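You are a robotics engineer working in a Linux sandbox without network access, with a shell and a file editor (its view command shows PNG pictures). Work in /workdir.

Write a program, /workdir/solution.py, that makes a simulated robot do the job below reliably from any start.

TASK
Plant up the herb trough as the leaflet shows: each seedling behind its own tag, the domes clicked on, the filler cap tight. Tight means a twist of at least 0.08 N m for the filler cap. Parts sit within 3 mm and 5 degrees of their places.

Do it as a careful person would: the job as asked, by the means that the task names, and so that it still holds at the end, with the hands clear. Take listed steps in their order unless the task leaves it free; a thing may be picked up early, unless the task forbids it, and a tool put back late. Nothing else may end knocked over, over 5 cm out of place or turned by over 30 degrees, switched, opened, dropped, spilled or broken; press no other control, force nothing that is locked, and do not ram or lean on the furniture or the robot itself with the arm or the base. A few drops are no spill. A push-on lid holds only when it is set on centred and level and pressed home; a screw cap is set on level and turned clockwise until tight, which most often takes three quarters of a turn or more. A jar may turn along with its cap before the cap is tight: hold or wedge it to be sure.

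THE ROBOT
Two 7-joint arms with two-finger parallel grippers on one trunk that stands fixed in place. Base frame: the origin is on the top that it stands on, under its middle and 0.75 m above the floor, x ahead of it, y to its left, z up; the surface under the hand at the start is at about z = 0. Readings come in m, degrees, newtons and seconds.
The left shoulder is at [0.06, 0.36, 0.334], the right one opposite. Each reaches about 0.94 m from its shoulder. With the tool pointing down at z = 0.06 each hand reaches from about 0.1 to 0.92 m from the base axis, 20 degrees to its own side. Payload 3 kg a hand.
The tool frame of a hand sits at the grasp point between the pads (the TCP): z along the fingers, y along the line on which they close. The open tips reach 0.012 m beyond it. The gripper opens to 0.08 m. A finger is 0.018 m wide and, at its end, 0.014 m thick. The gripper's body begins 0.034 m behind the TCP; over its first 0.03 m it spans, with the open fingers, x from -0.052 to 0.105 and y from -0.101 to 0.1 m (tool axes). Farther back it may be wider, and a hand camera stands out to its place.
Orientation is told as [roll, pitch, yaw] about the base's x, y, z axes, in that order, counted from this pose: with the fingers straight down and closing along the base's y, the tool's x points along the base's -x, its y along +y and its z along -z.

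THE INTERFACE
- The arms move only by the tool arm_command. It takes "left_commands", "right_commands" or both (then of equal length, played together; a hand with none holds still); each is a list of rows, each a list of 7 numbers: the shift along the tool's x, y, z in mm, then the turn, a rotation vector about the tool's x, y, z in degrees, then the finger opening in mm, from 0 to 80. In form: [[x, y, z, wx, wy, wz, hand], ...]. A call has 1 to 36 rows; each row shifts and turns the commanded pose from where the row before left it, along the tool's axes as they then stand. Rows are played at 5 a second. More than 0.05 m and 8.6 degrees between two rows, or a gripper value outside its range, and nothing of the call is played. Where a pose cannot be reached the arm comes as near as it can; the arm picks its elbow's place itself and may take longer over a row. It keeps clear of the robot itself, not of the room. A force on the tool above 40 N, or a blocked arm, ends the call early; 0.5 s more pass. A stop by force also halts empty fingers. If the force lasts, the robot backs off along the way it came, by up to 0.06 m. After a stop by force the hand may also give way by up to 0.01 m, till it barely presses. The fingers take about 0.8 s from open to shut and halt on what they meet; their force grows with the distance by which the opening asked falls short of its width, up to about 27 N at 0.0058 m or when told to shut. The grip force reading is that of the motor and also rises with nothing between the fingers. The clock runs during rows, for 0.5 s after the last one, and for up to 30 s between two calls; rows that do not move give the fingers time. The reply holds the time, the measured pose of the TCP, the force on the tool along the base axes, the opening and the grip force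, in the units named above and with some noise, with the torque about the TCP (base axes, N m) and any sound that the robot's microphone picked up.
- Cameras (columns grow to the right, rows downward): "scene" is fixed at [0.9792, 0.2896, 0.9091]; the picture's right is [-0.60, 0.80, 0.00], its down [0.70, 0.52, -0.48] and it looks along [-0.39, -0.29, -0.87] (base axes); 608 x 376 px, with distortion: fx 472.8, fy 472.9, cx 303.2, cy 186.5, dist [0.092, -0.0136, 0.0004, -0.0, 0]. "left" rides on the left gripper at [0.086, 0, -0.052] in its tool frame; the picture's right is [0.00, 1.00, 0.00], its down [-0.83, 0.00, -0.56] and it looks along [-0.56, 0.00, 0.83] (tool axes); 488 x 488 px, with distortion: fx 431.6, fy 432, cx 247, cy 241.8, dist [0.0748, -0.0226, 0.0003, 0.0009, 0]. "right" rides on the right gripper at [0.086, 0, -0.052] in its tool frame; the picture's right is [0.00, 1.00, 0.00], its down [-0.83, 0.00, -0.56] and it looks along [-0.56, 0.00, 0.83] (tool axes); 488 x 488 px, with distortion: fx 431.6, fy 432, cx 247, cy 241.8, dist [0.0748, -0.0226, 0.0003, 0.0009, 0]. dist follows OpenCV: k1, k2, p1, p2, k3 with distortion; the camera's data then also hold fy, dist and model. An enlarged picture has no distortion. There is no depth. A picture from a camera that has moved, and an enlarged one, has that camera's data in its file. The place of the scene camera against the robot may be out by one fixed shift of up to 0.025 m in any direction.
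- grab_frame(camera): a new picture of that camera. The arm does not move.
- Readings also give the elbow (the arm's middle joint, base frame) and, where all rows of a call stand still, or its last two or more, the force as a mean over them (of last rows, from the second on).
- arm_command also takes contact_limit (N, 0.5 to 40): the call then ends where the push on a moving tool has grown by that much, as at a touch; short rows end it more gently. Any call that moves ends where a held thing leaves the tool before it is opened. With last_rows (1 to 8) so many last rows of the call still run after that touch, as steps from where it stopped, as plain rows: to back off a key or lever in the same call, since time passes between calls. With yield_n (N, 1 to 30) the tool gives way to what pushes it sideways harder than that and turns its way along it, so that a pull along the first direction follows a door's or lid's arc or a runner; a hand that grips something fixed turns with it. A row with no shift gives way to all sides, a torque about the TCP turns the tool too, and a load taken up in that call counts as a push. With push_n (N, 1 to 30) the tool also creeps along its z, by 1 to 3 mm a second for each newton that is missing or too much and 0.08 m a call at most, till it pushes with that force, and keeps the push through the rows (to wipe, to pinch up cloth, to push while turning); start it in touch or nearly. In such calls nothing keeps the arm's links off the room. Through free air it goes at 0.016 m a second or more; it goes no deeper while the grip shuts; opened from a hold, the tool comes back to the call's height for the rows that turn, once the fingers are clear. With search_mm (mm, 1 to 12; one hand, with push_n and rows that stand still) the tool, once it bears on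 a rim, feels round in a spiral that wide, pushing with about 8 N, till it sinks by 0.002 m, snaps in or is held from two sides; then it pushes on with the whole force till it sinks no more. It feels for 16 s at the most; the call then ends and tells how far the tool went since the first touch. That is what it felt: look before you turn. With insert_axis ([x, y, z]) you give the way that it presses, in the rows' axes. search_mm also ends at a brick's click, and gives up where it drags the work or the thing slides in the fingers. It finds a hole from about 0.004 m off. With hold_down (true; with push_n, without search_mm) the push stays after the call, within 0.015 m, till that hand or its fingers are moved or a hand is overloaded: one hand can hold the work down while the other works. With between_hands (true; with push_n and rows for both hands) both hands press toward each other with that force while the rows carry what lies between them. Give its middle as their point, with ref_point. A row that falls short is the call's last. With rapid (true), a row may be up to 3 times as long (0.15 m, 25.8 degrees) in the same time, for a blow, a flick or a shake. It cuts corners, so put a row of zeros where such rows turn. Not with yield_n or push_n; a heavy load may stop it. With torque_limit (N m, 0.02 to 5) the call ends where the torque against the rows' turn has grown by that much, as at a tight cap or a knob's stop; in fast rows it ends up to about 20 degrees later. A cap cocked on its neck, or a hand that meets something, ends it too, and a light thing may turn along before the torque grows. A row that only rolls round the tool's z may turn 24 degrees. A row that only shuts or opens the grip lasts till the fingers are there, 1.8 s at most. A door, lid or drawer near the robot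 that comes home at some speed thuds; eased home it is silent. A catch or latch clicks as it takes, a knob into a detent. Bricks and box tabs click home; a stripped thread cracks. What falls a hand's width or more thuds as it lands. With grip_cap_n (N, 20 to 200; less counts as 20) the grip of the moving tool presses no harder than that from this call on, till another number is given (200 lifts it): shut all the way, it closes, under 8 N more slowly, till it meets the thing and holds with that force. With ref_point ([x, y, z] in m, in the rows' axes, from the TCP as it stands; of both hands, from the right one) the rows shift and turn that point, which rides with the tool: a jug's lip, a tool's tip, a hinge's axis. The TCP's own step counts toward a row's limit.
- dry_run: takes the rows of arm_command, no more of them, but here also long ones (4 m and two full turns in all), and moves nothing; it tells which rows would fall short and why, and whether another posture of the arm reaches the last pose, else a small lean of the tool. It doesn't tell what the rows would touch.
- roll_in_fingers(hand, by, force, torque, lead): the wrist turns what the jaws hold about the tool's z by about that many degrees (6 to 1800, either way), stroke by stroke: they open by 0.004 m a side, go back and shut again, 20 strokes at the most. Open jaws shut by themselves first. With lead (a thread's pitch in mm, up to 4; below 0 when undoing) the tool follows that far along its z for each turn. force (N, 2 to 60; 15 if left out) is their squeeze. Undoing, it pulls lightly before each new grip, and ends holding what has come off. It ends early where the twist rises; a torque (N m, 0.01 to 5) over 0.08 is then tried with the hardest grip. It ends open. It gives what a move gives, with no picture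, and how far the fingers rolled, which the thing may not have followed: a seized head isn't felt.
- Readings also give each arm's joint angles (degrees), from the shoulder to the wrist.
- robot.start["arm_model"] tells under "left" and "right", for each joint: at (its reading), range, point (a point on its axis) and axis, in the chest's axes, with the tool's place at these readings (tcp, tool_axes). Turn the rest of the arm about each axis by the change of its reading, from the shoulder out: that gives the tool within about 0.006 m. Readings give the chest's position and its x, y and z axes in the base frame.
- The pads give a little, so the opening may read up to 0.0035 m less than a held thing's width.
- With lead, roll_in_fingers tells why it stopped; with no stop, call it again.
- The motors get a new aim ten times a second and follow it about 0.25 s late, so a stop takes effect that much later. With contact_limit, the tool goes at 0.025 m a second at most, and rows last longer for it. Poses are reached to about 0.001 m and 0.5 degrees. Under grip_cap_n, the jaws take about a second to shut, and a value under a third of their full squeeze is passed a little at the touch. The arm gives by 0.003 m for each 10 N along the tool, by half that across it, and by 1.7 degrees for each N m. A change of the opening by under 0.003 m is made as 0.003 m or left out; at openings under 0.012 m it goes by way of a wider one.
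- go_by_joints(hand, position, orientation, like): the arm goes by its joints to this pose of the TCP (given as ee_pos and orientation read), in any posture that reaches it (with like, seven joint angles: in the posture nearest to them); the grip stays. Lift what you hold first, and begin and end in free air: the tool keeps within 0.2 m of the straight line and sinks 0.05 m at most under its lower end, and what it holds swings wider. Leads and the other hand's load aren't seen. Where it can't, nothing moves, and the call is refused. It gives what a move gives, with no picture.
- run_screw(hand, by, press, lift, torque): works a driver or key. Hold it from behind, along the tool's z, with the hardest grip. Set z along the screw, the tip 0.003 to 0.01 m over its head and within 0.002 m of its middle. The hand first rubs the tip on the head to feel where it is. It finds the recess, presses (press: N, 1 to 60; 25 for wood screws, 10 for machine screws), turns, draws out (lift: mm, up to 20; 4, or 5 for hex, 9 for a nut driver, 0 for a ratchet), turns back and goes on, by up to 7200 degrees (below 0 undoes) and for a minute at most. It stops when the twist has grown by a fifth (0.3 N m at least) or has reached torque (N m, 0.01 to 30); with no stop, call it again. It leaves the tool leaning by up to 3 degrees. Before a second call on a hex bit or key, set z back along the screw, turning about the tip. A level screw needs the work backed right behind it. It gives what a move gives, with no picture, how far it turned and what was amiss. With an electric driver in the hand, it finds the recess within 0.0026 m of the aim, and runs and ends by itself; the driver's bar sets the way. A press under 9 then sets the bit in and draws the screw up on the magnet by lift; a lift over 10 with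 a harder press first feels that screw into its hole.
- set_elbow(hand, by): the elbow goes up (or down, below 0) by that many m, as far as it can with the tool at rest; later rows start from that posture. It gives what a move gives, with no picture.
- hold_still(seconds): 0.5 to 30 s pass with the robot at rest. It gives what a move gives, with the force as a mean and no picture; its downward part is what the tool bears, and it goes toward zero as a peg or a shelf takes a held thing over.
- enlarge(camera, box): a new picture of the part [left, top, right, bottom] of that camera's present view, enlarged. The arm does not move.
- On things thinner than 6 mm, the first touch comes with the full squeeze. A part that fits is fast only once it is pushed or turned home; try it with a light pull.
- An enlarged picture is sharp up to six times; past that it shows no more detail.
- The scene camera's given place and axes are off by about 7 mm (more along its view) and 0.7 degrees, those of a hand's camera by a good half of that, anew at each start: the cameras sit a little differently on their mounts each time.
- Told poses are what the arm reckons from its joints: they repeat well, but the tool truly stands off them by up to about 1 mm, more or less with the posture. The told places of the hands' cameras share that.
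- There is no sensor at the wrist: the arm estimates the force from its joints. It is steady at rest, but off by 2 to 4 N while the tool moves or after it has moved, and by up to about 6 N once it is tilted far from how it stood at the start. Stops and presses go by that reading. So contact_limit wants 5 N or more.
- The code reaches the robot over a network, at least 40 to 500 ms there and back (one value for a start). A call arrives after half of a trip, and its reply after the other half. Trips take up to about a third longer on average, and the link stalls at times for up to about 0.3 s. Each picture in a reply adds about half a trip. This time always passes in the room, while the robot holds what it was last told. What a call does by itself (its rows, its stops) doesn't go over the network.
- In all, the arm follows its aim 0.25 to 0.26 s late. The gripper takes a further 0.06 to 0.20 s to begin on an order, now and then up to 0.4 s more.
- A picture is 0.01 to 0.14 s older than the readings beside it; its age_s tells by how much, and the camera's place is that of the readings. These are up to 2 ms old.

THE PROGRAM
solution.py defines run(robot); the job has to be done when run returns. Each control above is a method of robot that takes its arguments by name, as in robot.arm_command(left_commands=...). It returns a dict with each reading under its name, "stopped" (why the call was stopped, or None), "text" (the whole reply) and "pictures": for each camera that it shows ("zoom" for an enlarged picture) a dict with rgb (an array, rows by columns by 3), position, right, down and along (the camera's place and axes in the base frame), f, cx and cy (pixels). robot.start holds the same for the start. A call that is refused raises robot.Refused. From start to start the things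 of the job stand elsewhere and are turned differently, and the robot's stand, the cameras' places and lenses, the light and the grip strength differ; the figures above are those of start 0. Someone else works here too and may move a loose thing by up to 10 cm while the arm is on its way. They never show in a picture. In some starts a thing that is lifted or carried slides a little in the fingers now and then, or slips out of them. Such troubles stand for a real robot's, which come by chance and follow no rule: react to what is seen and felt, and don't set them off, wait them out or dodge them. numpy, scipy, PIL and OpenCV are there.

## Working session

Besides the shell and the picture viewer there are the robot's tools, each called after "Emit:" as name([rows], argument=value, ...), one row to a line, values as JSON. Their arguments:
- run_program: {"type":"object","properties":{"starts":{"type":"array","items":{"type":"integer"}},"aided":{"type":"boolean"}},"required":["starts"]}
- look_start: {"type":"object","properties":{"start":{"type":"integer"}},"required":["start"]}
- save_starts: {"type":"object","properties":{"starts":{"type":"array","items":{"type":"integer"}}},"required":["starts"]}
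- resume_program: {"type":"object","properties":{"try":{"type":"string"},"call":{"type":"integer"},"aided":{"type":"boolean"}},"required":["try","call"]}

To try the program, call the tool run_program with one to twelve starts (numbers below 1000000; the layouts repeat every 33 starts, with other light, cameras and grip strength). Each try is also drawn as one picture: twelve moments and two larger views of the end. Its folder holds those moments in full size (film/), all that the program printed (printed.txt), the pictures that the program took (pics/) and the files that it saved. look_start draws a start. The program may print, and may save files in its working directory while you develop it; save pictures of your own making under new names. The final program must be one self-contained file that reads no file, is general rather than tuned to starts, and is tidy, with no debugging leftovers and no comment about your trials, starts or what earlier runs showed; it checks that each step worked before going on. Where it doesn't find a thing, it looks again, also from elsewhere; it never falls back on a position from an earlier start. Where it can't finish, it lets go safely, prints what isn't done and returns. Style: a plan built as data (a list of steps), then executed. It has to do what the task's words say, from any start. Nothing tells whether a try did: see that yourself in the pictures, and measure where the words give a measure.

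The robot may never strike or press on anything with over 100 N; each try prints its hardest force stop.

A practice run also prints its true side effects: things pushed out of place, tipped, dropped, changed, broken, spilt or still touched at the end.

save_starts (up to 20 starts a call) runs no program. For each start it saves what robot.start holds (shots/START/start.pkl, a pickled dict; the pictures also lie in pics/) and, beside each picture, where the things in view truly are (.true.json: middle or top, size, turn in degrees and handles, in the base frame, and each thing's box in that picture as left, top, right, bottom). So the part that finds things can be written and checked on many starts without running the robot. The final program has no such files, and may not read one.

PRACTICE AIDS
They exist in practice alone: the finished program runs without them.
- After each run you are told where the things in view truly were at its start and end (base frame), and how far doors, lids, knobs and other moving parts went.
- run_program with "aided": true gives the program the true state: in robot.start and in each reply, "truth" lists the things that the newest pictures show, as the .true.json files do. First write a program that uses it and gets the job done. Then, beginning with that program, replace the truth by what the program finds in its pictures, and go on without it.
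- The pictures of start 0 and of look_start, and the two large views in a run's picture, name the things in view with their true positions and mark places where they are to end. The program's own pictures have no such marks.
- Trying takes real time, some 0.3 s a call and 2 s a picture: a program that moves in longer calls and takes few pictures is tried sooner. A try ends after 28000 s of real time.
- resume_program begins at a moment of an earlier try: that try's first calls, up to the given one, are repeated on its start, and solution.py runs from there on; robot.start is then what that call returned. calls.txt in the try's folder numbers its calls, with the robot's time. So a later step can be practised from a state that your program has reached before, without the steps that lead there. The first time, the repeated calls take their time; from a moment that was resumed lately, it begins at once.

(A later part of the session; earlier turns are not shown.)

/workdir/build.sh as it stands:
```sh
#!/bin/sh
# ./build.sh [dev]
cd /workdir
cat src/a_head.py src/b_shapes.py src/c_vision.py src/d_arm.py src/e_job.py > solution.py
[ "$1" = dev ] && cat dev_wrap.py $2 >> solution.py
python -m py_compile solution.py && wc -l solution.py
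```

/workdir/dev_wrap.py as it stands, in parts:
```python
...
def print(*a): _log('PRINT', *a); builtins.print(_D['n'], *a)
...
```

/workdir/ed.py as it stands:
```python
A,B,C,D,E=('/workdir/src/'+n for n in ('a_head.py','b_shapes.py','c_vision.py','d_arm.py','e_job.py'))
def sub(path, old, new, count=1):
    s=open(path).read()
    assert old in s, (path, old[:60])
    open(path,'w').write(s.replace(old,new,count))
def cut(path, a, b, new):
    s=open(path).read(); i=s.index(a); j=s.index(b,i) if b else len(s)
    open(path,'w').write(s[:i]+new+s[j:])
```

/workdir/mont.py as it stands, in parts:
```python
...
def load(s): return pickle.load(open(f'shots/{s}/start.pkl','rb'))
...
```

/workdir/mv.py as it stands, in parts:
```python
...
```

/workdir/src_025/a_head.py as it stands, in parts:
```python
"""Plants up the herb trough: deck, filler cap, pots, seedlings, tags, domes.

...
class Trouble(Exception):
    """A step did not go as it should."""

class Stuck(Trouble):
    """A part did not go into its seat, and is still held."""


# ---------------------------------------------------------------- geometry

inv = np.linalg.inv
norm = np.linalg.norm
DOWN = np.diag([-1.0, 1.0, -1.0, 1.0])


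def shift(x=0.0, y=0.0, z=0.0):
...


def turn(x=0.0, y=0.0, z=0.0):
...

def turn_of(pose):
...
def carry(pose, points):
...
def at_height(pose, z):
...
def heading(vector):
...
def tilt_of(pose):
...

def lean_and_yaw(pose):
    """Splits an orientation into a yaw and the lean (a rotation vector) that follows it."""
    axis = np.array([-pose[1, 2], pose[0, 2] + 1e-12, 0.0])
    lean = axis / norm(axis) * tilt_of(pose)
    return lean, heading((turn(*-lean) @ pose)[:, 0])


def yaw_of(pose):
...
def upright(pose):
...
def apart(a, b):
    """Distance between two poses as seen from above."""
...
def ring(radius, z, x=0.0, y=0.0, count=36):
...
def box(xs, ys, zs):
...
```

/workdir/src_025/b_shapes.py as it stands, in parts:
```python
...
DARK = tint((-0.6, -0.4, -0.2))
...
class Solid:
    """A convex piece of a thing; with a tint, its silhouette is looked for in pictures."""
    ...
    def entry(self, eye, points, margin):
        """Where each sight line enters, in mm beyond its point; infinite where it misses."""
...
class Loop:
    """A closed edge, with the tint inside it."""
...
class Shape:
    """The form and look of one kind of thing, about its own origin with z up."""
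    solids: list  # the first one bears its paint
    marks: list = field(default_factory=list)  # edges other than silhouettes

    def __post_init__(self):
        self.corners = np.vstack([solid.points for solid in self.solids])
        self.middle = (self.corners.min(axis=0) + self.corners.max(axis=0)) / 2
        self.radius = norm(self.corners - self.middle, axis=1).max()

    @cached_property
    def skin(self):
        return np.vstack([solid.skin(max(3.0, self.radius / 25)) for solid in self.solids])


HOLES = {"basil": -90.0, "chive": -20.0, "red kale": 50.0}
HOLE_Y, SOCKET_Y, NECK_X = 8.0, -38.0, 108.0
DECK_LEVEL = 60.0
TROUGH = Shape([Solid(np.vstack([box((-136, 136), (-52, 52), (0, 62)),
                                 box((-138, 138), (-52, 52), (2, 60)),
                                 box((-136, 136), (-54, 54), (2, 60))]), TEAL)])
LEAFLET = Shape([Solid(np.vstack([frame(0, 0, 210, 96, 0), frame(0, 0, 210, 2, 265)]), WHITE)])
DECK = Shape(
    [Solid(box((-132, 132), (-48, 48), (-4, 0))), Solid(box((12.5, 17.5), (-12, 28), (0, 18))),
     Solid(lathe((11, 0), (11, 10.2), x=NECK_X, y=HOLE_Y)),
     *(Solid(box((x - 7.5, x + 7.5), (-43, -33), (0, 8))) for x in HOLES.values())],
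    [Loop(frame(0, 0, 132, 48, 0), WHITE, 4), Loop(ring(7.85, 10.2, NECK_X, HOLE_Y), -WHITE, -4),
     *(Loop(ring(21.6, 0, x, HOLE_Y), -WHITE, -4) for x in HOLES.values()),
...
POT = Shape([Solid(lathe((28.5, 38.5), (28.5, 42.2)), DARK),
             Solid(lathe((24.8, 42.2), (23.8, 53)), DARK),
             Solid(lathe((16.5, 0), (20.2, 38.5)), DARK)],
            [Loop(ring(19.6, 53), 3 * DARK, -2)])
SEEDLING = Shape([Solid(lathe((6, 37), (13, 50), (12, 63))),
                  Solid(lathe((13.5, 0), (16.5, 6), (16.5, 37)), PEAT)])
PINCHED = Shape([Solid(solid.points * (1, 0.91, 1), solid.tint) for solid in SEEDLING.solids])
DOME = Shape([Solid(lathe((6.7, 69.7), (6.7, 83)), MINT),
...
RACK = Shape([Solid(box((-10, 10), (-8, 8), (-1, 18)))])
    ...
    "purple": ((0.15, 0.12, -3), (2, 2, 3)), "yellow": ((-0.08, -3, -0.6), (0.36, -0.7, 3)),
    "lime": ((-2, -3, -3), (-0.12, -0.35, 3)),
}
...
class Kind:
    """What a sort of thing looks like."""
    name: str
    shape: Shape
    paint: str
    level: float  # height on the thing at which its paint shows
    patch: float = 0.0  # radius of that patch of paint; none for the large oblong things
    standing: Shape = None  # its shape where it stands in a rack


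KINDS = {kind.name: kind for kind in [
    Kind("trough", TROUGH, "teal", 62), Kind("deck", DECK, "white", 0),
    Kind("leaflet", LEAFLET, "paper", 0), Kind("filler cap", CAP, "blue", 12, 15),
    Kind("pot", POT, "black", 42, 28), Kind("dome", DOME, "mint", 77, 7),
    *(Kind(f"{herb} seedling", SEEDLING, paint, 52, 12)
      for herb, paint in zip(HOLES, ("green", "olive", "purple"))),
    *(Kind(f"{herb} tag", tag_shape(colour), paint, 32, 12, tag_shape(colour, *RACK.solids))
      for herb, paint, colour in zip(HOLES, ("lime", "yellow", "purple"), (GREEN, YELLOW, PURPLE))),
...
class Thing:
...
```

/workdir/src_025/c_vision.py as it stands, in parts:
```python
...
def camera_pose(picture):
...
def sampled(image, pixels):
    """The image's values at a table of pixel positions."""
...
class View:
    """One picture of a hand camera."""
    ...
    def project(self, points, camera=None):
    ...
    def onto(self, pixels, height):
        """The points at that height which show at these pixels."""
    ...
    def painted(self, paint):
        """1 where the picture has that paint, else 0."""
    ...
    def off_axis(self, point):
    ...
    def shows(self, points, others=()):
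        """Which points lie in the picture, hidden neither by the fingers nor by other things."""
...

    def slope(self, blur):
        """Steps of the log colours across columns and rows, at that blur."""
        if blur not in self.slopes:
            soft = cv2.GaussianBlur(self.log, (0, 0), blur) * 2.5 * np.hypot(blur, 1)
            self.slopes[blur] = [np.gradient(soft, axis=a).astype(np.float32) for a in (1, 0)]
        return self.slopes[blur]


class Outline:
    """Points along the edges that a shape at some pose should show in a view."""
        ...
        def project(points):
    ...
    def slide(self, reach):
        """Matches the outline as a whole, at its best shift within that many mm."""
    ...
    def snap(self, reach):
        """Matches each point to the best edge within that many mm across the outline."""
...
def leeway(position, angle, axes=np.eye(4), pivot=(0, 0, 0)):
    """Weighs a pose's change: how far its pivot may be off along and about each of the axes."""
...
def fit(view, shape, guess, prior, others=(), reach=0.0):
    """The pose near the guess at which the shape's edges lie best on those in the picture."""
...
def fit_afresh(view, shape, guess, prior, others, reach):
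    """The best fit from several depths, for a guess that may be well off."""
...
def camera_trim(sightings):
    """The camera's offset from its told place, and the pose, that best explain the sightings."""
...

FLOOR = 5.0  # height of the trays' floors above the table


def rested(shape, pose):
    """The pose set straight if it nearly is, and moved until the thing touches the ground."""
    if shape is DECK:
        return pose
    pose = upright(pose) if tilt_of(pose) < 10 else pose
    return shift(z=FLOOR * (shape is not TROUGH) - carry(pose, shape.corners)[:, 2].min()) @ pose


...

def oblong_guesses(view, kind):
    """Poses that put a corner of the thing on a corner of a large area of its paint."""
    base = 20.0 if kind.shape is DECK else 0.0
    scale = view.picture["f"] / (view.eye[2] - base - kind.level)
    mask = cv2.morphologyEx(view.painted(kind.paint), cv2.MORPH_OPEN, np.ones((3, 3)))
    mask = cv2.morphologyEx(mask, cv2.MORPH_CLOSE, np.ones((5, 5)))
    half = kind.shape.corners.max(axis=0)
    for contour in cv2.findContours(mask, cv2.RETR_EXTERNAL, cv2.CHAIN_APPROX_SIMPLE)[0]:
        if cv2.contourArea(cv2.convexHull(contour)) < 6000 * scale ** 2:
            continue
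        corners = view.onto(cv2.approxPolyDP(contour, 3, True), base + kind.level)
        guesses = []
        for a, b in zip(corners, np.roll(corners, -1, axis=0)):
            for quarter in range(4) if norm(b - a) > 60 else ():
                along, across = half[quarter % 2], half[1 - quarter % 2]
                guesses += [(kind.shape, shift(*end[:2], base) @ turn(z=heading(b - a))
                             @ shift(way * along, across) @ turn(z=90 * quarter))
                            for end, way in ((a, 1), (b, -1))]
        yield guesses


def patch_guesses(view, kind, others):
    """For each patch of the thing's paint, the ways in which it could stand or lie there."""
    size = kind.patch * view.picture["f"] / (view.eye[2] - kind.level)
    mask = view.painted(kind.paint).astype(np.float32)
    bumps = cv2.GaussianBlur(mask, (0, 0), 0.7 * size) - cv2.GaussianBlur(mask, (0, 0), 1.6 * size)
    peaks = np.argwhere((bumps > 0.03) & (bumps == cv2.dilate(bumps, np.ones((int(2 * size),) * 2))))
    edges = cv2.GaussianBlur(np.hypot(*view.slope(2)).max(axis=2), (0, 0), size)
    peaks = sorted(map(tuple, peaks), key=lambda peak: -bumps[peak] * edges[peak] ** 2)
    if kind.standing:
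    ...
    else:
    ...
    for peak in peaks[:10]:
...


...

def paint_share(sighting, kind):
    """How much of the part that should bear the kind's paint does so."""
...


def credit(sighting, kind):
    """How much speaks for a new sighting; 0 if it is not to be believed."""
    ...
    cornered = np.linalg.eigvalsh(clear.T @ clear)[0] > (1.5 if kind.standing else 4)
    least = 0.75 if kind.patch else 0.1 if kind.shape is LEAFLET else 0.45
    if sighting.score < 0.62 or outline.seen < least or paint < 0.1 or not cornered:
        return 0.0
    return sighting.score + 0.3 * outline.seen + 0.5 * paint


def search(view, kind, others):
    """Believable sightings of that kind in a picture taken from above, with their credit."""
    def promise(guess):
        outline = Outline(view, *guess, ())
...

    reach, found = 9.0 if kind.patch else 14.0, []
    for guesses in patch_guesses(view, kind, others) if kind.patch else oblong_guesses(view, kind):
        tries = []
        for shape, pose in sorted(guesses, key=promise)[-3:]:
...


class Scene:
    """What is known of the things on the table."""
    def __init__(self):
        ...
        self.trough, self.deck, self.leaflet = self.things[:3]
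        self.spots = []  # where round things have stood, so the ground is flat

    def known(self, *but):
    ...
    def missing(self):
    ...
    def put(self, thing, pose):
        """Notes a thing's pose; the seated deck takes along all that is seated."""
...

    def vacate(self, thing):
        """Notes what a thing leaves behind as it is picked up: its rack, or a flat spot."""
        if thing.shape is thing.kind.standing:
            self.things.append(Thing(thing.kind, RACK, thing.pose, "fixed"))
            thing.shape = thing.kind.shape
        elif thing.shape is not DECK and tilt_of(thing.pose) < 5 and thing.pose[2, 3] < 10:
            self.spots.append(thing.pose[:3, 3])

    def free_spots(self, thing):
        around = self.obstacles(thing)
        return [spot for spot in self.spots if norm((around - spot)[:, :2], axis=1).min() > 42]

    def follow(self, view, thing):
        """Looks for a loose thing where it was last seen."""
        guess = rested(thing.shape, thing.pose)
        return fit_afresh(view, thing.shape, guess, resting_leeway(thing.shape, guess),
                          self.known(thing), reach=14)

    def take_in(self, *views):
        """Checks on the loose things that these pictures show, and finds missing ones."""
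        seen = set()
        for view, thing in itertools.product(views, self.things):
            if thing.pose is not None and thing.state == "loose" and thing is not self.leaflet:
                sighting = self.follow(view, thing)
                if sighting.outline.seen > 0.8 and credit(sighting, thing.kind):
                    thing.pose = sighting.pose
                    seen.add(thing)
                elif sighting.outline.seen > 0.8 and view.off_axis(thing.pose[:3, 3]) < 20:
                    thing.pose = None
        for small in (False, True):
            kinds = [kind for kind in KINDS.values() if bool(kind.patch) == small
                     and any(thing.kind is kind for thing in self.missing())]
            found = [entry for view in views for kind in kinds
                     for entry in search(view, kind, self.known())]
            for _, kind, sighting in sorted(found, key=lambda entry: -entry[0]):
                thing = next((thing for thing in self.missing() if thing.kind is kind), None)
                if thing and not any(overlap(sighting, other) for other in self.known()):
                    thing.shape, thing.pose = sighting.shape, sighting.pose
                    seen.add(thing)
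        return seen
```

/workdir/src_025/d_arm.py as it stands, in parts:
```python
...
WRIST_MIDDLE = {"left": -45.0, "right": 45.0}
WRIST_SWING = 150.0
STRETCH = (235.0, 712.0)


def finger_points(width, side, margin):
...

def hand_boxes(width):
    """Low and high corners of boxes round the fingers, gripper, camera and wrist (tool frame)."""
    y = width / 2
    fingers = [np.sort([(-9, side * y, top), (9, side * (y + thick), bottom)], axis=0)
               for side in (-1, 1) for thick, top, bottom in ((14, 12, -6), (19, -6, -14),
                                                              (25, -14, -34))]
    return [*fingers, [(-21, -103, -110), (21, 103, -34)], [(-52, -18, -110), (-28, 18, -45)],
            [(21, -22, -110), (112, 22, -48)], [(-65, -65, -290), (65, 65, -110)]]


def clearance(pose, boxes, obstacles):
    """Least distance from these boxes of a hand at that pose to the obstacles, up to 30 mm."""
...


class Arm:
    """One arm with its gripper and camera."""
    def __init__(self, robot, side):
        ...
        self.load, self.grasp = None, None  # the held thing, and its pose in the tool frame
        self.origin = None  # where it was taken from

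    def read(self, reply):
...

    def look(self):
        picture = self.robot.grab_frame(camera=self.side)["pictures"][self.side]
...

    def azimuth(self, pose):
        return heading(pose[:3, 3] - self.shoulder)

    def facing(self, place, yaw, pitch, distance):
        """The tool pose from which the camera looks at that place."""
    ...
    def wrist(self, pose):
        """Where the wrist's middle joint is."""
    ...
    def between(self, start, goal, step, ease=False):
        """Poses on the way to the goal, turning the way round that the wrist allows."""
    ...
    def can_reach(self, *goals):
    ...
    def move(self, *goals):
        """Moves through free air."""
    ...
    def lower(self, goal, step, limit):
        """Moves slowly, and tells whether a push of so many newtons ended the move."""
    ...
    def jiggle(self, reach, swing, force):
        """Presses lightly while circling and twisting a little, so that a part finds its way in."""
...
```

View /workdir/v/a.png

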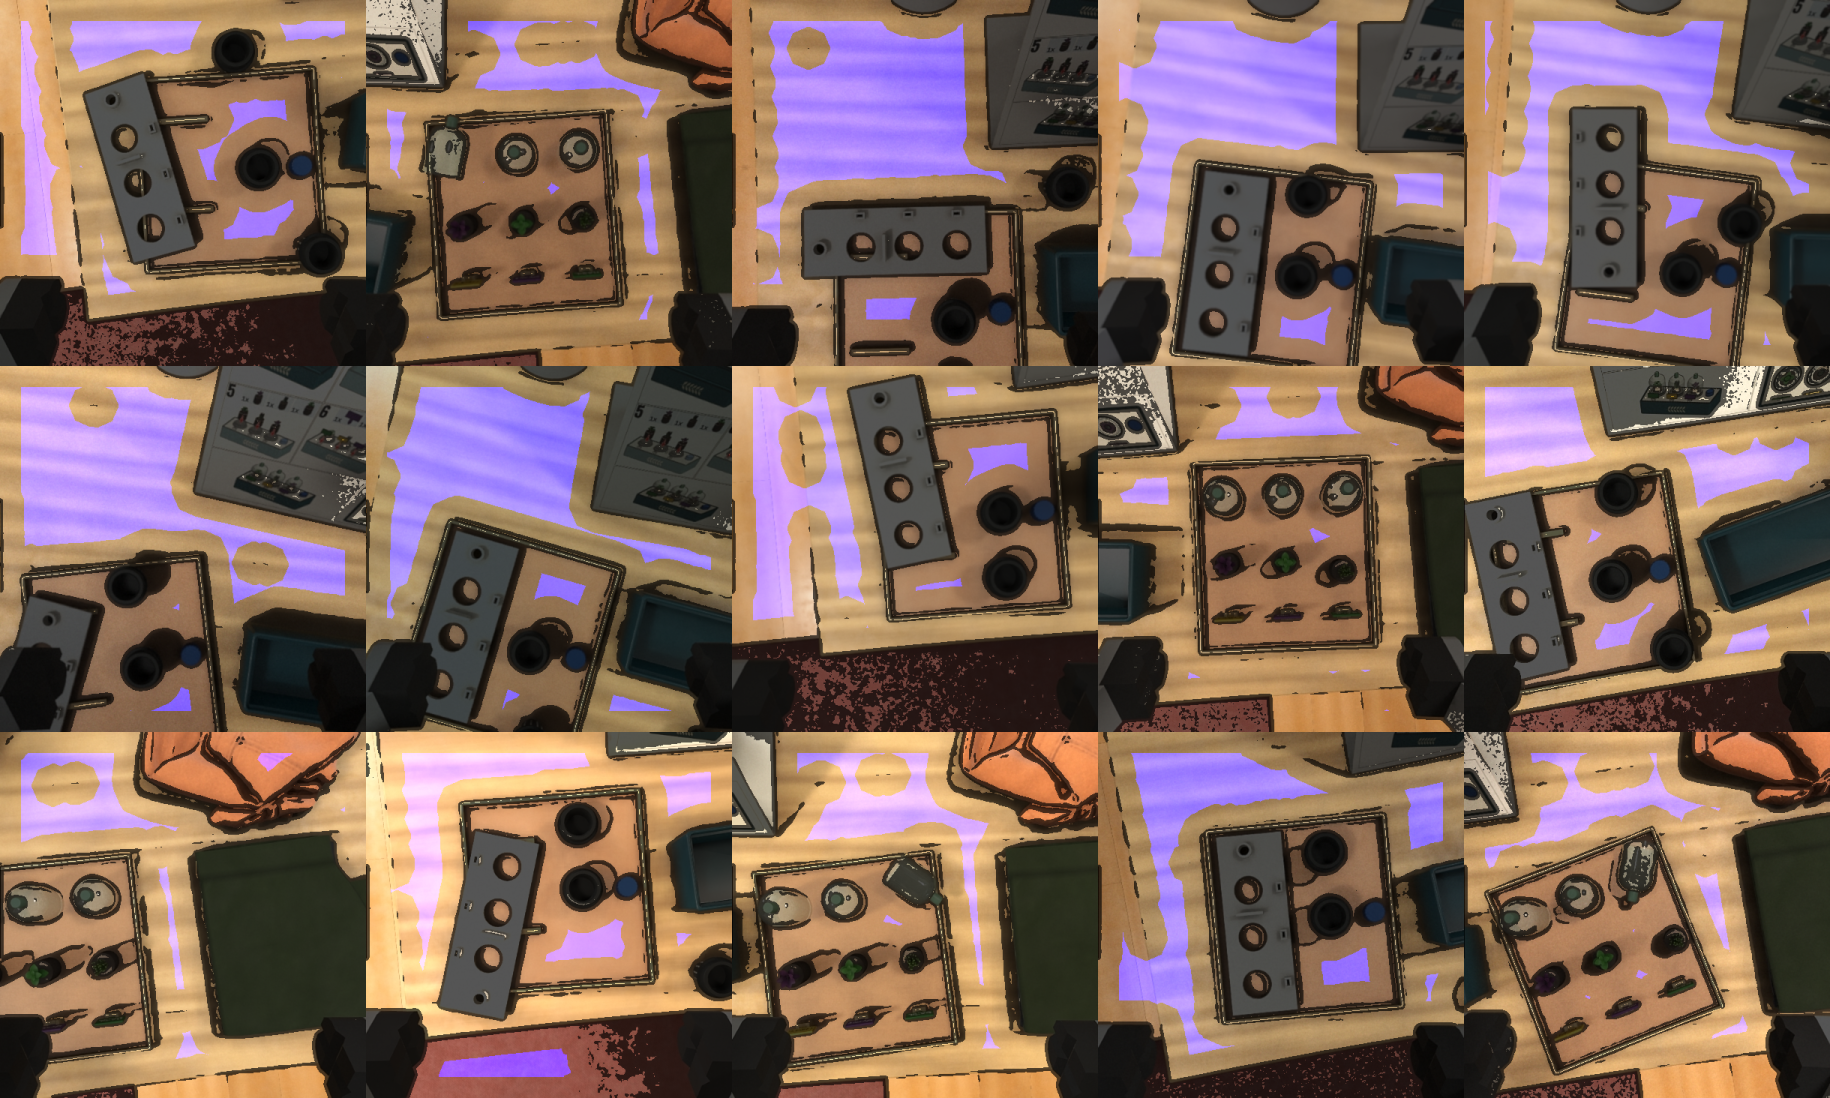

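```bash
cd /workdir && cat > e1.py <<'EOF'
from ed import *
sub(A,'''class Stuck(Trouble):
    """A part did not go into its seat, and is still held."""
''','''class Stuck(Trouble):
    """A part did not go into its seat, and is still held."""


class Strayed(Stuck):
    """The trough is not where it was."""


class OutOfReach(Trouble):
    """No hand can take a thing in the way that was asked."""
''')
sub(A,'''def lean_and_yaw(pose):''','''def swing_between(a, b):
    """The angle between the z axes of two poses."""
    return tilt_of(inv(a) @ b)


def lean_and_yaw(pose):''')
sub(B,'''    "lime": ((-2, -3, -3), (-0.12, -0.35, 3)),''','''    "lime": ((-2, -3, -3), (-0.12, -0.35, 3)), "wood": ((0.03, -1.2, -0.5), (0.7, -0.1, 0.6)),''')
sub(B,'''    @cached_property
    def skin(self):''','''    def lowest(self, pose):
        return carry(pose, self.corners)[:, 2].min()

    def laid(self, pose, ground):
        """The pose moved up or down until the shape touches that level."""
        return shift(z=ground - self.lowest(pose)) @ pose

    @cached_property
    def skin(self):''')
sub(B,'''    marks: list = field(default_factory=list)  # edges other than silhouettes
''','''    marks: list = field(default_factory=list)  # edges other than silhouettes
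    fallen: np.ndarray = field(default_factory=lambda: turn(x=90))  # how it lies on its side
''')
sub(B,"[Loop(ring(19.6, 53), 3 * DARK, -2)])","[Loop(ring(19.6, 53), 3 * DARK, -2)], turn(x=73))")
sub(B,'''    standing: Shape = None  # its shape where it stands in a rack
''','''    standing: Shape = None  # its shape where it stands in a rack

    def mark(self, pose):
        """Where its paint shows."""
        return carry(pose, [0, 0, self.level])
''')
sub(B,"(1, 0.91, 1)","(1, 0.93, 1)")
cut(C,'def rested(shape, pose):','def oblong_guesses','''def aloft(shape, pose):
    """Whether a thing rests on other things rather than on the ground."""
    return shape is DECK or shape.lowest(pose) > 17


def rested(shape, pose):
    """The pose set straight if it nearly is, and moved until the thing touches the ground."""
    if aloft(shape, pose):
        return pose
    return shape.laid(upright(pose) if tilt_of(pose) < 10 else pose, FLOOR * (shape is not TROUGH))


def resting_leeway(shape, pose):
    """How a loose thing may be placed, given the way in which it rests."""
    if shape is TROUGH:
        return leeway((15, 15, 3), (0.1, 0.1, 10))
    if aloft(shape, pose):
        return leeway(20, 8)
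    if tilt_of(pose) > 45:
        return leeway((15, 15, 4), (0.5, 7, 15), turn(z=heading(pose[:, 2])))
    return leeway((15, 15, 0.15 if RACK.solids[0] in shape.solids else 3), (0.7, 0.7, 10))


''')
cut(C,'def oblong_guesses','    scale = view.picture["f"]','''def oblong_guesses(view, kind, base):
    """Poses at that height which put a corner of the thing on a corner of an area of its paint."""
''')
cut(C,'def patch_guesses','    size = kind.patch','''def patches(view, kind):
    """The pixels at the most striking patches of the kind's paint."""
''')
cut(C,'    peaks = sorted(map(tuple','def paint_share','''    return [peak[::-1] for peak in sorted(map(tuple, peaks),
                                          key=lambda peak: -bumps[peak] * edges[peak] ** 2)[:10]]


def rests_on_ground(kind):
    """The shapes and poses in which a small thing may stand or lie on the table."""
    shape = kind.shape
    lying = [(shape, shape.laid(turn(z=yaw) @ shape.fallen, FLOOR)) for yaw in range(0, 360, 20)]
    if kind.standing:
        return [(kind.standing, shift(z=6) @ turn(z=yaw)) for yaw in range(0, 180, 15)] + lying
    return [(shape, shift(z=FLOOR))] + lying


def rests_on_deck(kind):
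    """Likewise for a thing that has fallen on the trough, where it may lean or sit in a hole."""
    shape = kind.shape
    yaws = range(0, 180, 20) if kind.standing else (0,)
    return [(shape, shift(z=DECK_LEVEL + up) @ turn(z=yaw)) for up in (-38, -10, 5) for yaw in yaws
            ] + [(shape, shape.laid(turn(z=yaw) @ turn(x=tilt), DECK_LEVEL + up))
                 for tilt, up in ((25, -10), (55, 0), (85, 5)) for yaw in range(0, 360, 20)]


def patch_guesses(view, kind, others, trough):
    """For each patch of the thing's paint, the ways in which it could rest there."""
    def on_trough(point):
        return trough is not None and all(abs(carry(inv(trough), point)[:2]) < (145, 60))

    for pixel in patches(view, kind):
        for rests in (rests_on_ground, rests_on_deck):
            guesses = []
            for shape, rest in rests(kind):
                mark = view.onto(pixel, kind.mark(rest)[2])
                if (rests is rests_on_ground or on_trough(mark[0])) and view.shows(mark, others)[0]:
                    guesses.append((shape, shift(*(mark[0] - kind.mark(rest))) @ rest))
            yield guesses


def clash(sighting, kind, other):
    """Whether a known thing takes up the place of a new sighting."""
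    if aloft(sighting.shape, sighting.pose) and (other.state == "seated" or other.shape is TROUGH):
        return other.kind.patch and norm(kind.mark(sighting.pose) - other.kind.mark(other.pose)) < 20
    for a, b in ((sighting, other), (other, sighting)):
        middle = carry(inv(b.pose) @ a.pose, a.shape.middle) - b.shape.middle
        if np.all(abs(middle) < b.shape.corners.max(axis=0) - b.shape.middle + 4):
            return sighting.shape is not TROUGH or other.state != "seated"
    return False


''')
sub(C,"paint < 0.1 or not cornered","paint < 0.05 * (1 + bool(kind.patch)) or not cornered")
cut(C,'    least = 0.75 if kind.patch','    return sighting.score + 0.3','''    seen, painted = (0.75, 0.1) if kind.patch else (0.1, 0.1) if kind.shape is LEAFLET else (0.45, 0.04)
    if sighting.score < 0.62 or outline.seen < seen or paint < painted or not cornered:
        return 0.0
''')
sub(C,'''def search(view, kind, others):
    """Believable sightings of that kind in a picture taken from above, with their credit."""
''','''def search(view, kind, others, trough=None):
    """Believable sightings of that kind in a picture taken from above, with their credit.

    Given the trough's pose, the thing is looked for on top of that as well.
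    """
''')
cut(C,'    reach, found = 9.0 if kind.patch','        tries = []','''    if kind.patch:
        reach, groups = 9.0, patch_guesses(view, kind, others, trough)
    else:
        bases = (0,) if kind.shape is not DECK else (20,) if trough is None else (20, DECK_LEVEL + 5)
        reach, groups = 14.0, [group for base in bases for group in oblong_guesses(view, kind, base)]
    found = []
    for guesses in groups:
''')
sub(C,'''        self.spots = []  # where round things have stood, so the ground is flat
''','''        self.sites = []  # where things were found; the table reaches at least that far
        self.bare = np.zeros(len(GRID), bool)  # where the ground has been seen to be flat
''')
sub(C,'''FLOOR = 5.0  # height of the trays' floors above the table
''','''FLOOR = 5.0  # height of the trays' floors above the table
GRID = box(range(300, 760, 20), range(-700, 700, 20), (FLOOR,))
''')
cut(C,'    def vacate(self, thing):',None,'''    def vacate(self, thing):
        """Notes the rack that a tag leaves behind as it is picked up."""
        if thing.shape is thing.kind.standing:
            self.things.append(Thing(thing.kind, RACK, thing.pose, "fixed"))
            thing.shape = thing.kind.shape

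    def free_spots(self, thing):
        """Places on bare ground, well apart, where the thing could be put; the roomiest first."""
        hull = cv2.convexHull(np.float32(self.sites))
        around = self.obstacles(thing)
        rooms = [((norm((around - spot)[:, :2], axis=1) - around[:, 2] / 3).min(), *spot)
                 for spot in GRID[self.bare] if cv2.pointPolygonTest(hull, spot[:2], False) > 0]
        spots = []
        for room, *spot in sorted(rooms, reverse=True):
            if room > 30 and all(apart(shift(*spot), other) > 55 for other in [thing.pose, *spots]):
                spots.append(shift(*spot))
        return sorted(spots[:14], key=lambda spot: apart(spot, thing.pose) > 330)[:6]

    def follow(self, view, thing):
        """Looks for a thing where it was last seen."""
        if thing.state == "held":
            return fit_afresh(view, thing.shape, thing.pose, leeway(2, 1.5), (), reach=6)
        guess = rested(thing.shape, thing.pose)
        return fit_afresh(view, thing.shape, guess, resting_leeway(thing.shape, guess),
                          self.known(thing), reach=14)

    def take_in(self, *views):
        """Checks on the loose things in these pictures, finds missing and moved ones, and gives
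        all that it saw."""
        loose = [thing for thing in self.known(self.leaflet) if thing.state == "loose"]
        seen, gone = set(), set()
        for view in views:
            self.bare |= view.bare(GRID, 38)
            for thing in loose:
                sighting = self.follow(view, thing)
                if sighting.outline.seen > 0.75 and credit(sighting, thing.kind):
                    thing.pose = sighting.pose
                    seen.add(thing)
                elif sighting.outline.seen > 0.75:
                    gone.add(thing)
        unsure = [thing for thing in loose if thing not in seen and (
            thing in gone or thing.kind.patch and any(apart(thing.pose, view.pose) < 300
                                                      for view in views))]
        for small in (False, True):
            wanted = [thing for thing in self.missing() + unsure if bool(thing.kind.patch) == small]
            seen |= self.find(views, wanted, gone - seen)
        for thing, view in itertools.product(gone - seen, views):
            if thing.pose is not None and view.off_axis(thing.pose[:3, 3]) < 20:
                thing.pose = None
        return seen

    def find(self, views, wanted, gone):
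        """Gives new sightings to the wanted things, of which some have left their places."""
        def doubt(thing):
            return 0 if thing.pose is None else 1 if thing in gone else apart(thing.pose, sighting.pose)

        entries, found = [], set()
        for kind, view in itertools.product(KINDS.values(), views):
            if any(thing.kind is kind for thing in wanted):
                lost = any(thing.kind is kind for thing in [*self.missing(), *gone])
                entries += search(view, kind, self.known(*gone), self.trough.pose if lost else None)
        for _, kind, sighting in sorted(entries, key=lambda entry: -entry[0]):
            thing = min((thing for thing in wanted if thing.kind is kind and thing not in found),
                        key=doubt, default=None)
            if thing and doubt(thing) < 130 and not any(
                    clash(sighting, kind, other) for other in self.known(thing, *(gone - found))):
                thing.shape, thing.pose = sighting.shape, sighting.pose
                found.add(thing)
        return found
''')
sub(C,'''    def slope(self, blur):''','''    def bare(self, points, radius):
        """Which points on the ground have nothing but plain wood within that radius."""
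        plain = self.painted("wood") & (np.hypot(*self.slope(2)).max(axis=2) < 0.16)
        plain[[0, -1]] = plain[:, [0, -1]] = 0
        rooms = sampled(cv2.distanceTransform(plain, cv2.DIST_L2, 3), self.project(points)[None])[0]
        return rooms * self.eye[2] / self.picture["f"] > radius

    def slope(self, blur):''')

# arms
cut(D,'def hand_boxes','def clearance','''def hand_boxes(width):
    """Low and high corners of boxes round the fingers and the hand's body (tool frame)."""
    y = width / 2
    fingers = [np.sort([(-9, side * y, top), (9, side * (y + thick), bottom)], axis=0)
               for side in (-1, 1) for thick, top, bottom in ((14, 12, -6), (19, -6, -14),
                                                              (25, -14, -34))]
    return [*fingers, *BODY]


''')
sub(D,'''STRETCH = (235.0, 712.0)
''','''STRETCH = (235.0, 712.0)  # least and greatest distance from the shoulder to the wrist
GIVE = 0.35  # mm that the arm gives for each newton along the tool
BODY = ([(-21, -103, -110), (21, 103, -34)], [(-52, -18, -110), (-28, 18, -45)],
        [(21, -22, -110), (112, 22, -48)], [(85, -22, -48), (106, 22, -40)],
        [(-65, -65, -290), (65, 65, -110)])  # boxes round the gripper, the camera and the wrist
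BODY_CORNERS = np.vstack([box(*np.transpose(each)) for each in BODY])
''')
cut(D,'    def look(self):','    def azimuth','''    def fingers(self, margin):
        return [Solid(carry(self.pose, finger_points(self.width, side, margin))) for side in (-1, 1)]

    def look(self, *other_fingers):
        picture = self.robot.grab_frame(camera=self.side)["pictures"][self.side]
        self.pose = camera_pose(picture) @ inv(self.mount)
        if self.load:
            self.load.pose = self.pose @ self.grasp
        margin, trim = (7.0, np.eye(4)) if self.trim is None else (0.7, self.trim)
        return View(picture, trim, [*self.fingers(margin), *other_fingers])

''')
sub(D,'''        self.origin = None  # where it was taken from
''','''        self.hold, self.origin = None, None  # how it is held, and where it may be put back
''')
open(D,'a').write('''
    def pinch(self, width):
        """Closes lightly on a soft thing of that width.

        The jaws squeeze hard if asked for much less than the width, and make small changes only
        by chance, so they are asked for a little less again and again until they bear on it.
        """
        for less in np.linspace(0.85, 2.0, 9):
            for self.opening in (width + 3.0, float(width - less)):
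                self.play([self.pose])
            if width - 4.5 < self.width < width - 1.1:
                self.grip(self.width + 0.6)
                if width - 4.5 < self.width < width - 1.0:
                    break
''')
EOF
python e1.py
cat > src/e_job.py <<'EOF'


# ---------------------------------------------------------------- the job

@dataclass(frozen=True)
class Hold:
    """A way of taking a part between the fingers."""
    at: tuple  # the point on the part down to which the fingertips reach
    openings: tuple  # of the fingers, as they come and as they let go
    widths: tuple  # least and greatest opening that is read while the part is held
    leans: tuple = (0,)  # the tool's tilts on the part, about the line on which the fingers close
    spins: tuple = ()  # the tool's yaws on the part; none for a round part, which takes any
    bite: float = 7.0  # how far leaning fingers reach past the part's axis

    def tool(self, spin, lean):
        """The tool's pose on the part."""
        rise = self.bite * np.cos(np.radians(lean)) + 9 * abs(np.sin(np.radians(lean)))
        return (shift(*self.at) @ shift(z=rise) @ turn(z=spin) @ turn(y=lean)
                @ shift(z=12 - self.bite) @ DOWN)


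@dataclass(frozen=True)
class Handling:
    """How a sort of part is taken and set in."""
    fasten: object  # the Job method that takes it the last stretch into its seat
    depth: float  # how far it sinks past what stands around its seat
    play: float  # how far off its foot may be as it enters
    fitting: Hold  # for setting it in
    shifting: tuple = ()  # holds for moving it to a better place
    passing: Hold = None  # for picking it up fallen and passing it to the other hand


@dataclass(frozen=True)
class Step:
    """One part to be fitted."""
    part: str
    seat: tuple  # where it belongs: on the deck, or for the deck on the trough
    handling: Handling


@dataclass
class Grip:
    """A chosen way of taking a thing."""
    arm: Arm
    thing: Thing
    hold: Hold
    grasp: np.ndarray  # the thing's pose in the tool frame


LOOKOUTS = (  # rounds of the survey: the camera's distance and slant, and the places to look at
    (500, 0, ((500, -140), (390, -330), (520, -450), (470, 110), (510, 290))),
    (500, 0, ((270, -420), (640, -300), (380, -130), (620, -80))),
    (400, -20, ((590, 120), (590, 300), (420, 200), (560, 440))),
    (400, -20, ((520, -620), (550, -400), (550, -200), (550, -10))),
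    (500, 0, ((300, 100), (300, 350), (660, 200), (660, -500))),
)
CALIBRATION_VIEWS = ((0, 55, 260), (75, 0, 230), (-75, 0, 230), (0, 20, 340))  # yaw, pitch, distance
SLANTS = (0, -10, 10, -20, 20, -30, 30, -40, -55)
ALL_ROUND = tuple(range(0, 360, 15))
ATTEMPTS = 7


class Job:
    def __init__(self, robot):
        self.robot, self.scene = robot, Scene()
        self.troubles = (Trouble, robot.Refused)
        self.arms = [Arm(robot, side) for side in ("left", "right")]
        self.shunned = []  # tool poses at which a grip has failed in this step

    # ---- getting about

    def travel(self, arm, goal):
        """Goes up, across at the lowest height that clears all things, and down to the goal."""
        boxes = hand_boxes(arm.opening if not arm.load else arm.width)
        if arm.load:
            corners = carry(arm.grasp, arm.load.shape.corners)
            boxes.append([corners.min(axis=0), corners.max(axis=0)])
        obstacles = self.scene.obstacles(arm.load)
        lowest = min(arm.pose[2, 3], goal[2, 3])
        for height in np.arange(lowest, max(lowest, 420) + 1, 15):
            start, end = (at_height(pose, max(height, pose[2, 3])) for pose in (arm.pose, goal))
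            if all(clearance(pose, boxes, obstacles) > 16
                   for pose in [start] + arm.between(start, end, 20.0)):
                break
        arm.move(start, end, goal)

    def call_on(self, arm):
        """Takes any other arm out of this one's way."""
        for other in self.arms:
            if other is not arm and apart(other.pose, other.rest) > 30:
                self.travel(other, other.rest)
        return arm

    def nearest_arm(self, pose):
        """The nearest arm; one with an empty hand and a calibrated camera is preferred."""
        return min(self.arms, key=lambda arm: (
            bool(arm.load), norm(pose[:3, 3] - arm.shoulder) + 200 * (arm.trim is None)))

    # ---- looking

    def view_from(self, arm, poses):
        """Takes a picture from the first of these poses that is clear and well within reach."""
        obstacles = self.scene.obstacles()
        pose = min(poses, key=lambda pose: (clearance(pose, hand_boxes(80), obstacles) < 25,
                                            max(arm.strain(pose), 0.82)))
        arm.opening = 80.0
        self.travel(self.call_on(arm), pose)
        return arm.look()

    def view_from_above(self, place, distance, slant=0):
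        arm, ground = self.nearest_arm(place), at_height(place, 0)
        pitch = tilt_of(arm.mount) + slant
        return self.view_from(arm, [
            arm.facing(ground, arm.azimuth(ground), pitch + more, distance + extra)
            for extra in (0, 60, 120) for more in SLANTS if slant + more >= -40])

    def survey(self, wanted):
        """Looks over the table, from more and more places, until these things are found."""
        for distance, slant, places in LOOKOUTS:
            if any(thing.pose is None for thing in wanted):
                self.scene.take_in(*[self.view_from_above(shift(*place), distance, slant)
                                     for place in places])

    def locate(self, thing):
        """Makes sure of a thing's place from straight above it; searches for it if it is gone."""
        for _ in range(3):
            self.survey([thing])
            last = thing.pose
            if last is None:
                break
            for distance, slant in ((310 + thing.shape.radius / 2, 0), (420, -20), (500, 0)):
                if thing in self.scene.take_in(self.view_from_above(last, distance, slant)):
                    break
            else:
                thing.pose = None
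            if thing.pose is not None and apart(thing.pose, last) < 30:
                return
        raise Trouble(f"the {thing.kind.name} is not to be seen")

    def locate_trough(self):
        """Makes sure of the trough's place; the side with the emblem faces away from the robot."""
        scene = self.scene
        if scene.deck.state == "seated":
            with suppress(Strayed):
                return self.sight_deck(self.view_from_above(scene.deck.pose, 340))
        self.locate(scene.trough)
        scene.trough.pose = shift(*scene.trough.pose[:2, 3]) @ turn(z=yaw_of(scene.trough.pose) % 180)
        if scene.deck.state == "seated":
            scene.put(scene.deck, scene.trough.pose @ shift(z=DECK_LEVEL))

    def calibrate(self, arm):
        """Finds how the camera sits on its mount, from views of the deck from several sides."""
        deck, sightings = self.scene.deck, []
        for yaw, pitch, distance in CALIBRATION_VIEWS:
            yaw += WRIST_MIDDLE[arm.side] / 3
            view = self.view_from(arm, [
                arm.facing(deck.pose, arm.azimuth(deck.pose) + share * yaw, max(pitch + slant, -15),
                           distance) for slant in SLANTS for share in (1, 0.7, 0.4)])
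            sightings.append(fit_afresh(view, DECK, deck.pose, leeway(15, 1),
                                        self.scene.known(deck, self.scene.trough), reach=16))
        sightings = [sighting for sighting in sightings if sighting.score > 0.7]
        if len(sightings) < 3:
            raise Trouble("the deck is not where it was")
        arm.trim, pose = camera_trim(sightings)
        self.scene.put(deck, pose)

    def sight_deck(self, view):
        """Refreshes the seated deck's place from a close view."""
        deck = self.scene.deck
        sighting = fit(view, DECK, deck.pose, leeway((3, 3, 0.4), (0.15, 0.15, 1.5)),
                       self.scene.known(deck, self.scene.trough), reach=7)
        if sighting.score < 0.5:
            raise Strayed("the trough is not where it was")
        self.scene.put(deck, sighting.pose)

    def sight_load(self, arm, view):
        """Refreshes how the held thing sits in the fingers."""
        thing = arm.load
        shape = PINCHED if thing.shape is SEEDLING else thing.shape

        def fit_from(pose, slides, swing):
            pivot = arm.pose[:3, 3] - pose[:3, 3]
            return fit(view, shape, pose, leeway(slides, (0.5, swing, 0.5), arm.pose, pivot))

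        best = fit_from(arm.pose @ arm.grasp, (0.3, 0.7, 0.8), 0.4)
        if best.score < 0.85:
            swings = (0,) if thing.kind.standing else (0, -4, 4, -9, 9, -15, 15)
            slips = [shift(z=-drop) @ arm.pose @ turn(y=swing) @ arm.grasp
                     for drop in (-3, 0, 3, 6, 9) for swing in swings]
            slips.sort(key=lambda pose: Outline(view, shape, pose, ()).slide(1.5))
            slipped = max((fit_from(pose, (0.5, 0.5, 2), 0.4 + max(swings) / 10)
                           for pose in slips[-3:]), key=score_of)
            if slipped.score > best.score + 0.1 + swing_between(slipped.pose, best.pose) / 100:
                best = slipped
        leafless = best.score < 0.6 and paint_share(best, thing.kind) < 0.04
        if arm.width < 1 or (shape is PINCHED and (best.score < 0.35 or leafless)):
            thing.pose, thing.state, arm.load = thing.shape.laid(thing.pose, FLOOR), "loose", None
            raise Trouble(f"the {thing.kind.name} has slipped out of the fingers")
        if best.score > 0.35:
            thing.pose, arm.grasp = best.pose, inv(arm.pose) @ best.pose

    # ---- choosing a grip

    def merit(self, arm, tool, opening, around):
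        """How well the arm can work at that pose among these obstacles; -inf if not at all."""
        strain = max(arm.strain(tool), arm.strain(shift(z=50) @ tool))
        lowest, tilt = carry(tool, BODY_CORNERS)[:, 2].min(), tilt_of(tool @ DOWN)
        failures = sum(apart(pose, tool) < 8 and norm(turn_of(inv(pose) @ tool)) < 20
                       for pose in self.shunned)
        if strain > 1.3 or tilt > 78 or lowest < 16 or arm.wrist(tool)[2] < 110 or failures > 1:
            return -np.inf
        room = min(clearance(pose, hand_boxes(opening), around)
                   for pose in (tool, tool @ shift(z=-25), tool @ shift(z=-55), shift(z=40) @ tool))
        if room < 0 or norm(around - arm.wrist(tool), axis=1).min() < 60:
            return -np.inf
        return (min(room, 4 + room / 5) - 3 * strain - 4 * failures - tilt / 15
                - max(50 - lowest, 0) / 10 - norm(tool[:3, 3] - arm.shoulder) / 150)

    def approaches(self, arm, thing, pose, tools, opening):
        """Those of these tool poses on the thing that will do, as (merit, pose in the base frame)."""
        around = self.scene.obstacles(thing)
        around = around[norm(around - pose[:3, 3], axis=1) < 380]
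        around = np.vstack([around, [0, 0, 0]])
        return [(self.merit(arm, pose @ tool, opening, around), pose @ tool) for tool in tools]

    def choose(self, thing, hold, targets=()):
        """A grip on the thing, and the pose at one of the targets to which that grip can take it."""
        options = []
        for arm, lean in itertools.product(self.arms, hold.leans):
            tools = [hold.tool(spin, lean) for spin in hold.spins or level_spins(thing.pose)]
            picks = self.approaches(arm, thing, thing.pose, tools, hold.openings[0])
            if arm.trim is None or max(merit for merit, _ in picks) == -np.inf:
                continue
            pairs = [] if targets else list(zip(picks, picks))
            for target in targets:
                tools = [hold.tool(spin, lean) for spin in hold.spins or level_spins(target)]
                places = self.approaches(arm, thing, target, tools, hold.openings[1])
                pairs += zip(picks, places) if hold.spins else itertools.product(picks, places)
            options += [(a + b + min(a, b), arm, lean, pick, place)
                        for (a, pick), (b, place) in pairs if a + b > -np.inf]
        reached = {}
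        for _, arm, lean, pick, place in sorted(options, key=lambda option: -option[0]):
            for tool in (pick, place):
                if id(tool) not in reached:
                    reached[id(tool)] = self.call_on(arm).can_reach(shift(z=70) @ tool, tool)
                if not reached[id(tool)]:
                    break
            else:
                if not hold.spins:
                    thing.pose = pick @ inv(hold.tool(0, lean))
                return Grip(arm, thing, hold, inv(pick) @ thing.pose), place @ inv(pick) @ thing.pose
        raise OutOfReach(f"the {thing.kind.name} is out of reach")

    # ---- picking and setting down

    def close_on(self, grip, *other_fingers):
        """Comes at the thing along the fingers, looking twice on the way, and takes it."""
        arm, thing, hold = grip.arm, grip.thing, grip.hold
        self.shunned.append(thing.pose @ inv(grip.grasp))
        arm.opening = float(hold.openings[0])
        self.travel(arm, thing.pose @ inv(grip.grasp) @ shift(z=-55))
        for back in (24, 0):
            sighting = self.scene.follow(arm.look(*other_fingers), thing)
            if sighting.score > 0.5:
                thing.pose = settled(sighting, thing.pose, hold)
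            elif thing.state == "loose":
                raise Trouble(f"the {thing.kind.name} is not where it was")
            goal = thing.pose @ inv(grip.grasp)
            x, y, z = carry(inv(goal), arm.pose[:3, 3])
            if np.hypot(x, y) > 2.5:
                arm.move(goal @ shift(z=z))
            if arm.lower(goal @ shift(z=-back), 4.0, 8):
                if carry(inv(goal), arm.pose[:3, 3])[2] < -5:
                    raise Trouble(f"the hand met something on its way to the {thing.kind.name}")
                arm.move(shift(z=1) @ arm.pose)
        if thing.shape is SEEDLING:
            arm.pinch(2 * SEEDLING.corners[:, 0].max())
        else:
            arm.grip(0)
        if not hold.widths[0] < arm.width < hold.widths[1]:
            arm.grip(hold.openings[0])
            raise Trouble(f"the fingers did not close on the {thing.kind.name}")
        self.shunned.pop()
        self.scene.vacate(thing)
        arm.load, arm.hold, arm.origin, thing.state = thing, hold, thing.pose, "held"
        arm.grasp = shift(*carry(inv(arm.pose), goal[:3, 3]) * (1, 0, 1)) @ grip.grasp

    def pick(self, grip):
        arm = grip.arm
        self.close_on(grip)
        arm.lower(shift(z=22) @ arm.pose, 4.0, 30)
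        arm.move(shift(z=23) @ arm.pose)
        self.sight_load(arm, arm.look())

    def let_go(self, arm, rise=60):
        """Opens the fingers and draws the hand straight up."""
        arm.grip(arm.hold.openings[1])
        arm.load.pose, arm.load.state, arm.load = arm.pose @ arm.grasp, "loose", None
        arm.move(shift(z=rise) @ arm.pose)

    def set_down(self, arm, target):
        """Puts the held thing on the ground at that pose."""
        self.travel(self.call_on(arm), shift(z=35) @ target @ inv(arm.grasp))
        for _ in range(2):
            self.sight_load(arm, arm.look())
            arm.move(shift(z=10) @ target @ inv(arm.grasp))
        arm.lower(shift(z=-FLOOR - 1) @ target @ inv(arm.grasp), 1.0, 6)
        self.let_go(arm, 80)

    def hand_over(self, giver, hold):
        """Offers the held thing to the other hand, which takes it in that hold."""
        thing, taker = giver.load, next(arm for arm in self.arms if arm is not giver)
        side, angle = np.sign(giver.shoulder[1]), 180 - tilt_of(giver.grasp)
        meeting = shift(520, np.clip(giver.pose[1, 3], -180, 180), 250)
        self.travel(giver, meeting @ turn(x=-side * angle / 2) @ turn(z=-side * 90) @ DOWN)
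        self.sight_load(giver, giver.look())
        tool = min((hold.tool(spin, 0) for spin in hold.spins or (90, -90)),
                   key=lambda tool: abs(yaw_of(thing.pose @ tool @ DOWN)))
        taker.opening = float(hold.openings[0])
        self.travel(taker, thing.pose @ tool @ shift(z=-130))
        if not hold.spins:
            thing.pose = thing.pose @ tool @ inv(hold.tool(0, 0))
            tool = hold.tool(0, 0)
        self.close_on(Grip(taker, thing, hold, inv(tool)), *giver.fingers(2.0))
        taker.origin = next(iter(self.scene.free_spots(thing)), at_height(upright(giver.origin), FLOOR))
        giver.load = None
        giver.grip(giver.hold.openings[0])
        giver.move(giver.pose @ shift(z=-90))
        self.sight_load(taker, taker.look())
        return self.call_on(taker)

    def best_turn(self, arm, target):
        """The target, turned about its axis as suits the hand that holds the thing."""
        tools = [turn(z=spin) @ inv(arm.grasp) for spin in ((0, 180) if arm.hold.spins else ALL_ROUND)]
        places = self.approaches(arm, arm.load, target, tools, arm.hold.openings[1])
        for merit, place in sorted(places, key=lambda place: -place[0]):
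            if merit > -np.inf and arm.can_reach(shift(z=70) @ place, place):
                return place @ arm.grasp
        raise Trouble(f"the place of the {arm.load.kind.name} is out of reach")

    def better_rests(self, thing):
        """Lists of poses on free spots for the thing: standing, then lying."""
        spots = self.scene.free_spots(thing)
        if spots and not thing.kind.standing:
            yield spots
        if spots and tilt_of(thing.pose) > 45:
            yield [spot @ turn(z=yaw) @ thing.shape.laid(
                       thing.shape.fallen @ shift(*-thing.shape.middle), 0)
                   for spot in spots[:2] for yaw in (-120, -90, -60)]

    def make_room(self, thing):
        """Moves a thing that can't be taken as it rests, or else the nearest one in its way."""
        near = [other for other in self.scene.known() if other.state == "loose" and other.kind.patch
                and other.shape is not other.kind.standing and apart(other.pose, thing.pose) < 140]
        for mover in sorted(near, key=lambda other: apart(other.pose, thing.pose)):
            holds = next(step.handling.shifting for step in PLAN if step.part == mover.kind.name)
            for targets, hold in itertools.product(self.better_rests(mover), holds):
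                with suppress(OutOfReach):
                    grip, target = self.choose(mover, hold, targets)
                    self.pick(grip)
                    return self.set_down(grip.arm, target)
        self.shunned.clear()
        raise OutOfReach(f"the {thing.kind.name} is out of reach")

    def fetch(self, thing, step):
        """Gets the thing into a hand, ready to be set in; gives the arm and the seated pose."""
        handling = step.handling
        for _ in range(4):
            with suppress(OutOfReach):
                grip, target = self.choose(thing, handling.fitting, [self.seat(step)])
                self.pick(grip)
                return grip.arm, target
            if handling.passing and tilt_of(thing.pose) > 45:
                with suppress(OutOfReach):
                    grip, _ = self.choose(thing, handling.passing)
                    self.pick(grip)
                    arm = self.hand_over(grip.arm, handling.fitting)
                    return arm, self.best_turn(arm, self.seat(step))
            self.make_room(thing)
            self.locate(thing)
        raise OutOfReach(f"the {thing.kind.name} is out of reach")

    # ---- fitting a part

    def pots_at(self, pose):
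        return [pot for pot in self.scene.known()
                if pot.shape is POT and pot.state == "seated" and apart(pot.pose, pose) < 10]

    def seat(self, step):
        """The pose in which the step's part belongs; seedlings and domes go by their pot."""
        if step.part == "deck":
            return self.scene.trough.pose @ shift(*step.seat)
        pose = self.scene.deck.pose @ shift(*step.seat)
        for pot in self.pots_at(pose):
            pose[:2, 3] = carry(pot.pose, [0, 0, 48])[:2]
        return pose

    def aim(self, arm, step, spin):
        """Looks at the held part and at its seat, and gives the tool pose that would seat it."""
        view, scene = arm.look(), self.scene
        self.sight_load(arm, view)
        if arm.load is not scene.deck:
            self.sight_deck(view)
        for pot in self.pots_at(self.seat(step)):
            sighting = fit(view, POT, pot.pose, leeway((1, 1, 0.1), 0.1),
                           scene.known(pot, scene.trough))
            if sighting.score > 0.6 and sighting.outline.seen > 0.25:
                pot.pose = sighting.pose
        return self.seat(step) @ turn(z=spin) @ inv(arm.grasp)

    def set_in(self, arm, step, spin):
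        depth, play = step.handling.depth, step.handling.play
        self.travel(arm, shift(z=depth + 25) @ self.seat(step) @ turn(z=spin) @ inv(arm.grasp))
        for _ in range(4):
            goal = self.aim(arm, step, spin)
            over = shift(z=depth + 5) @ goal
            off = (over @ arm.grasp - arm.load.pose)[:3, 3]
            if norm(off[:2]) < play and norm(off) < 3 and swing_between(over, arm.pose) < 1.2:
                break
            arm.move(over)
        step.handling.fasten(self, arm, goal)

    def rest_in(self, arm, goal):
        """Lowers a part until it rests in its seat."""
        if not arm.lower(shift(z=7) @ goal, 3.0, 7):
            arm.lower(shift(z=-1.5) @ goal, 1.0, 6)
        for reach in (2.5, 4.0):
            if arm.pose[2, 3] - goal[2, 3] > 2.2:
                arm.jiggle(reach, reach / 3, 6)
        self.expect_at(arm, goal, 3.0)

    def plant(self, arm, goal):
        """Lowers a seedling onto the floor of its pot without pressing it."""
        arm.lower(shift(z=0.5) @ goal, 2.5, 6)
        self.expect_at(arm, goal, 8.0)

    def push_in(self, arm, goal):
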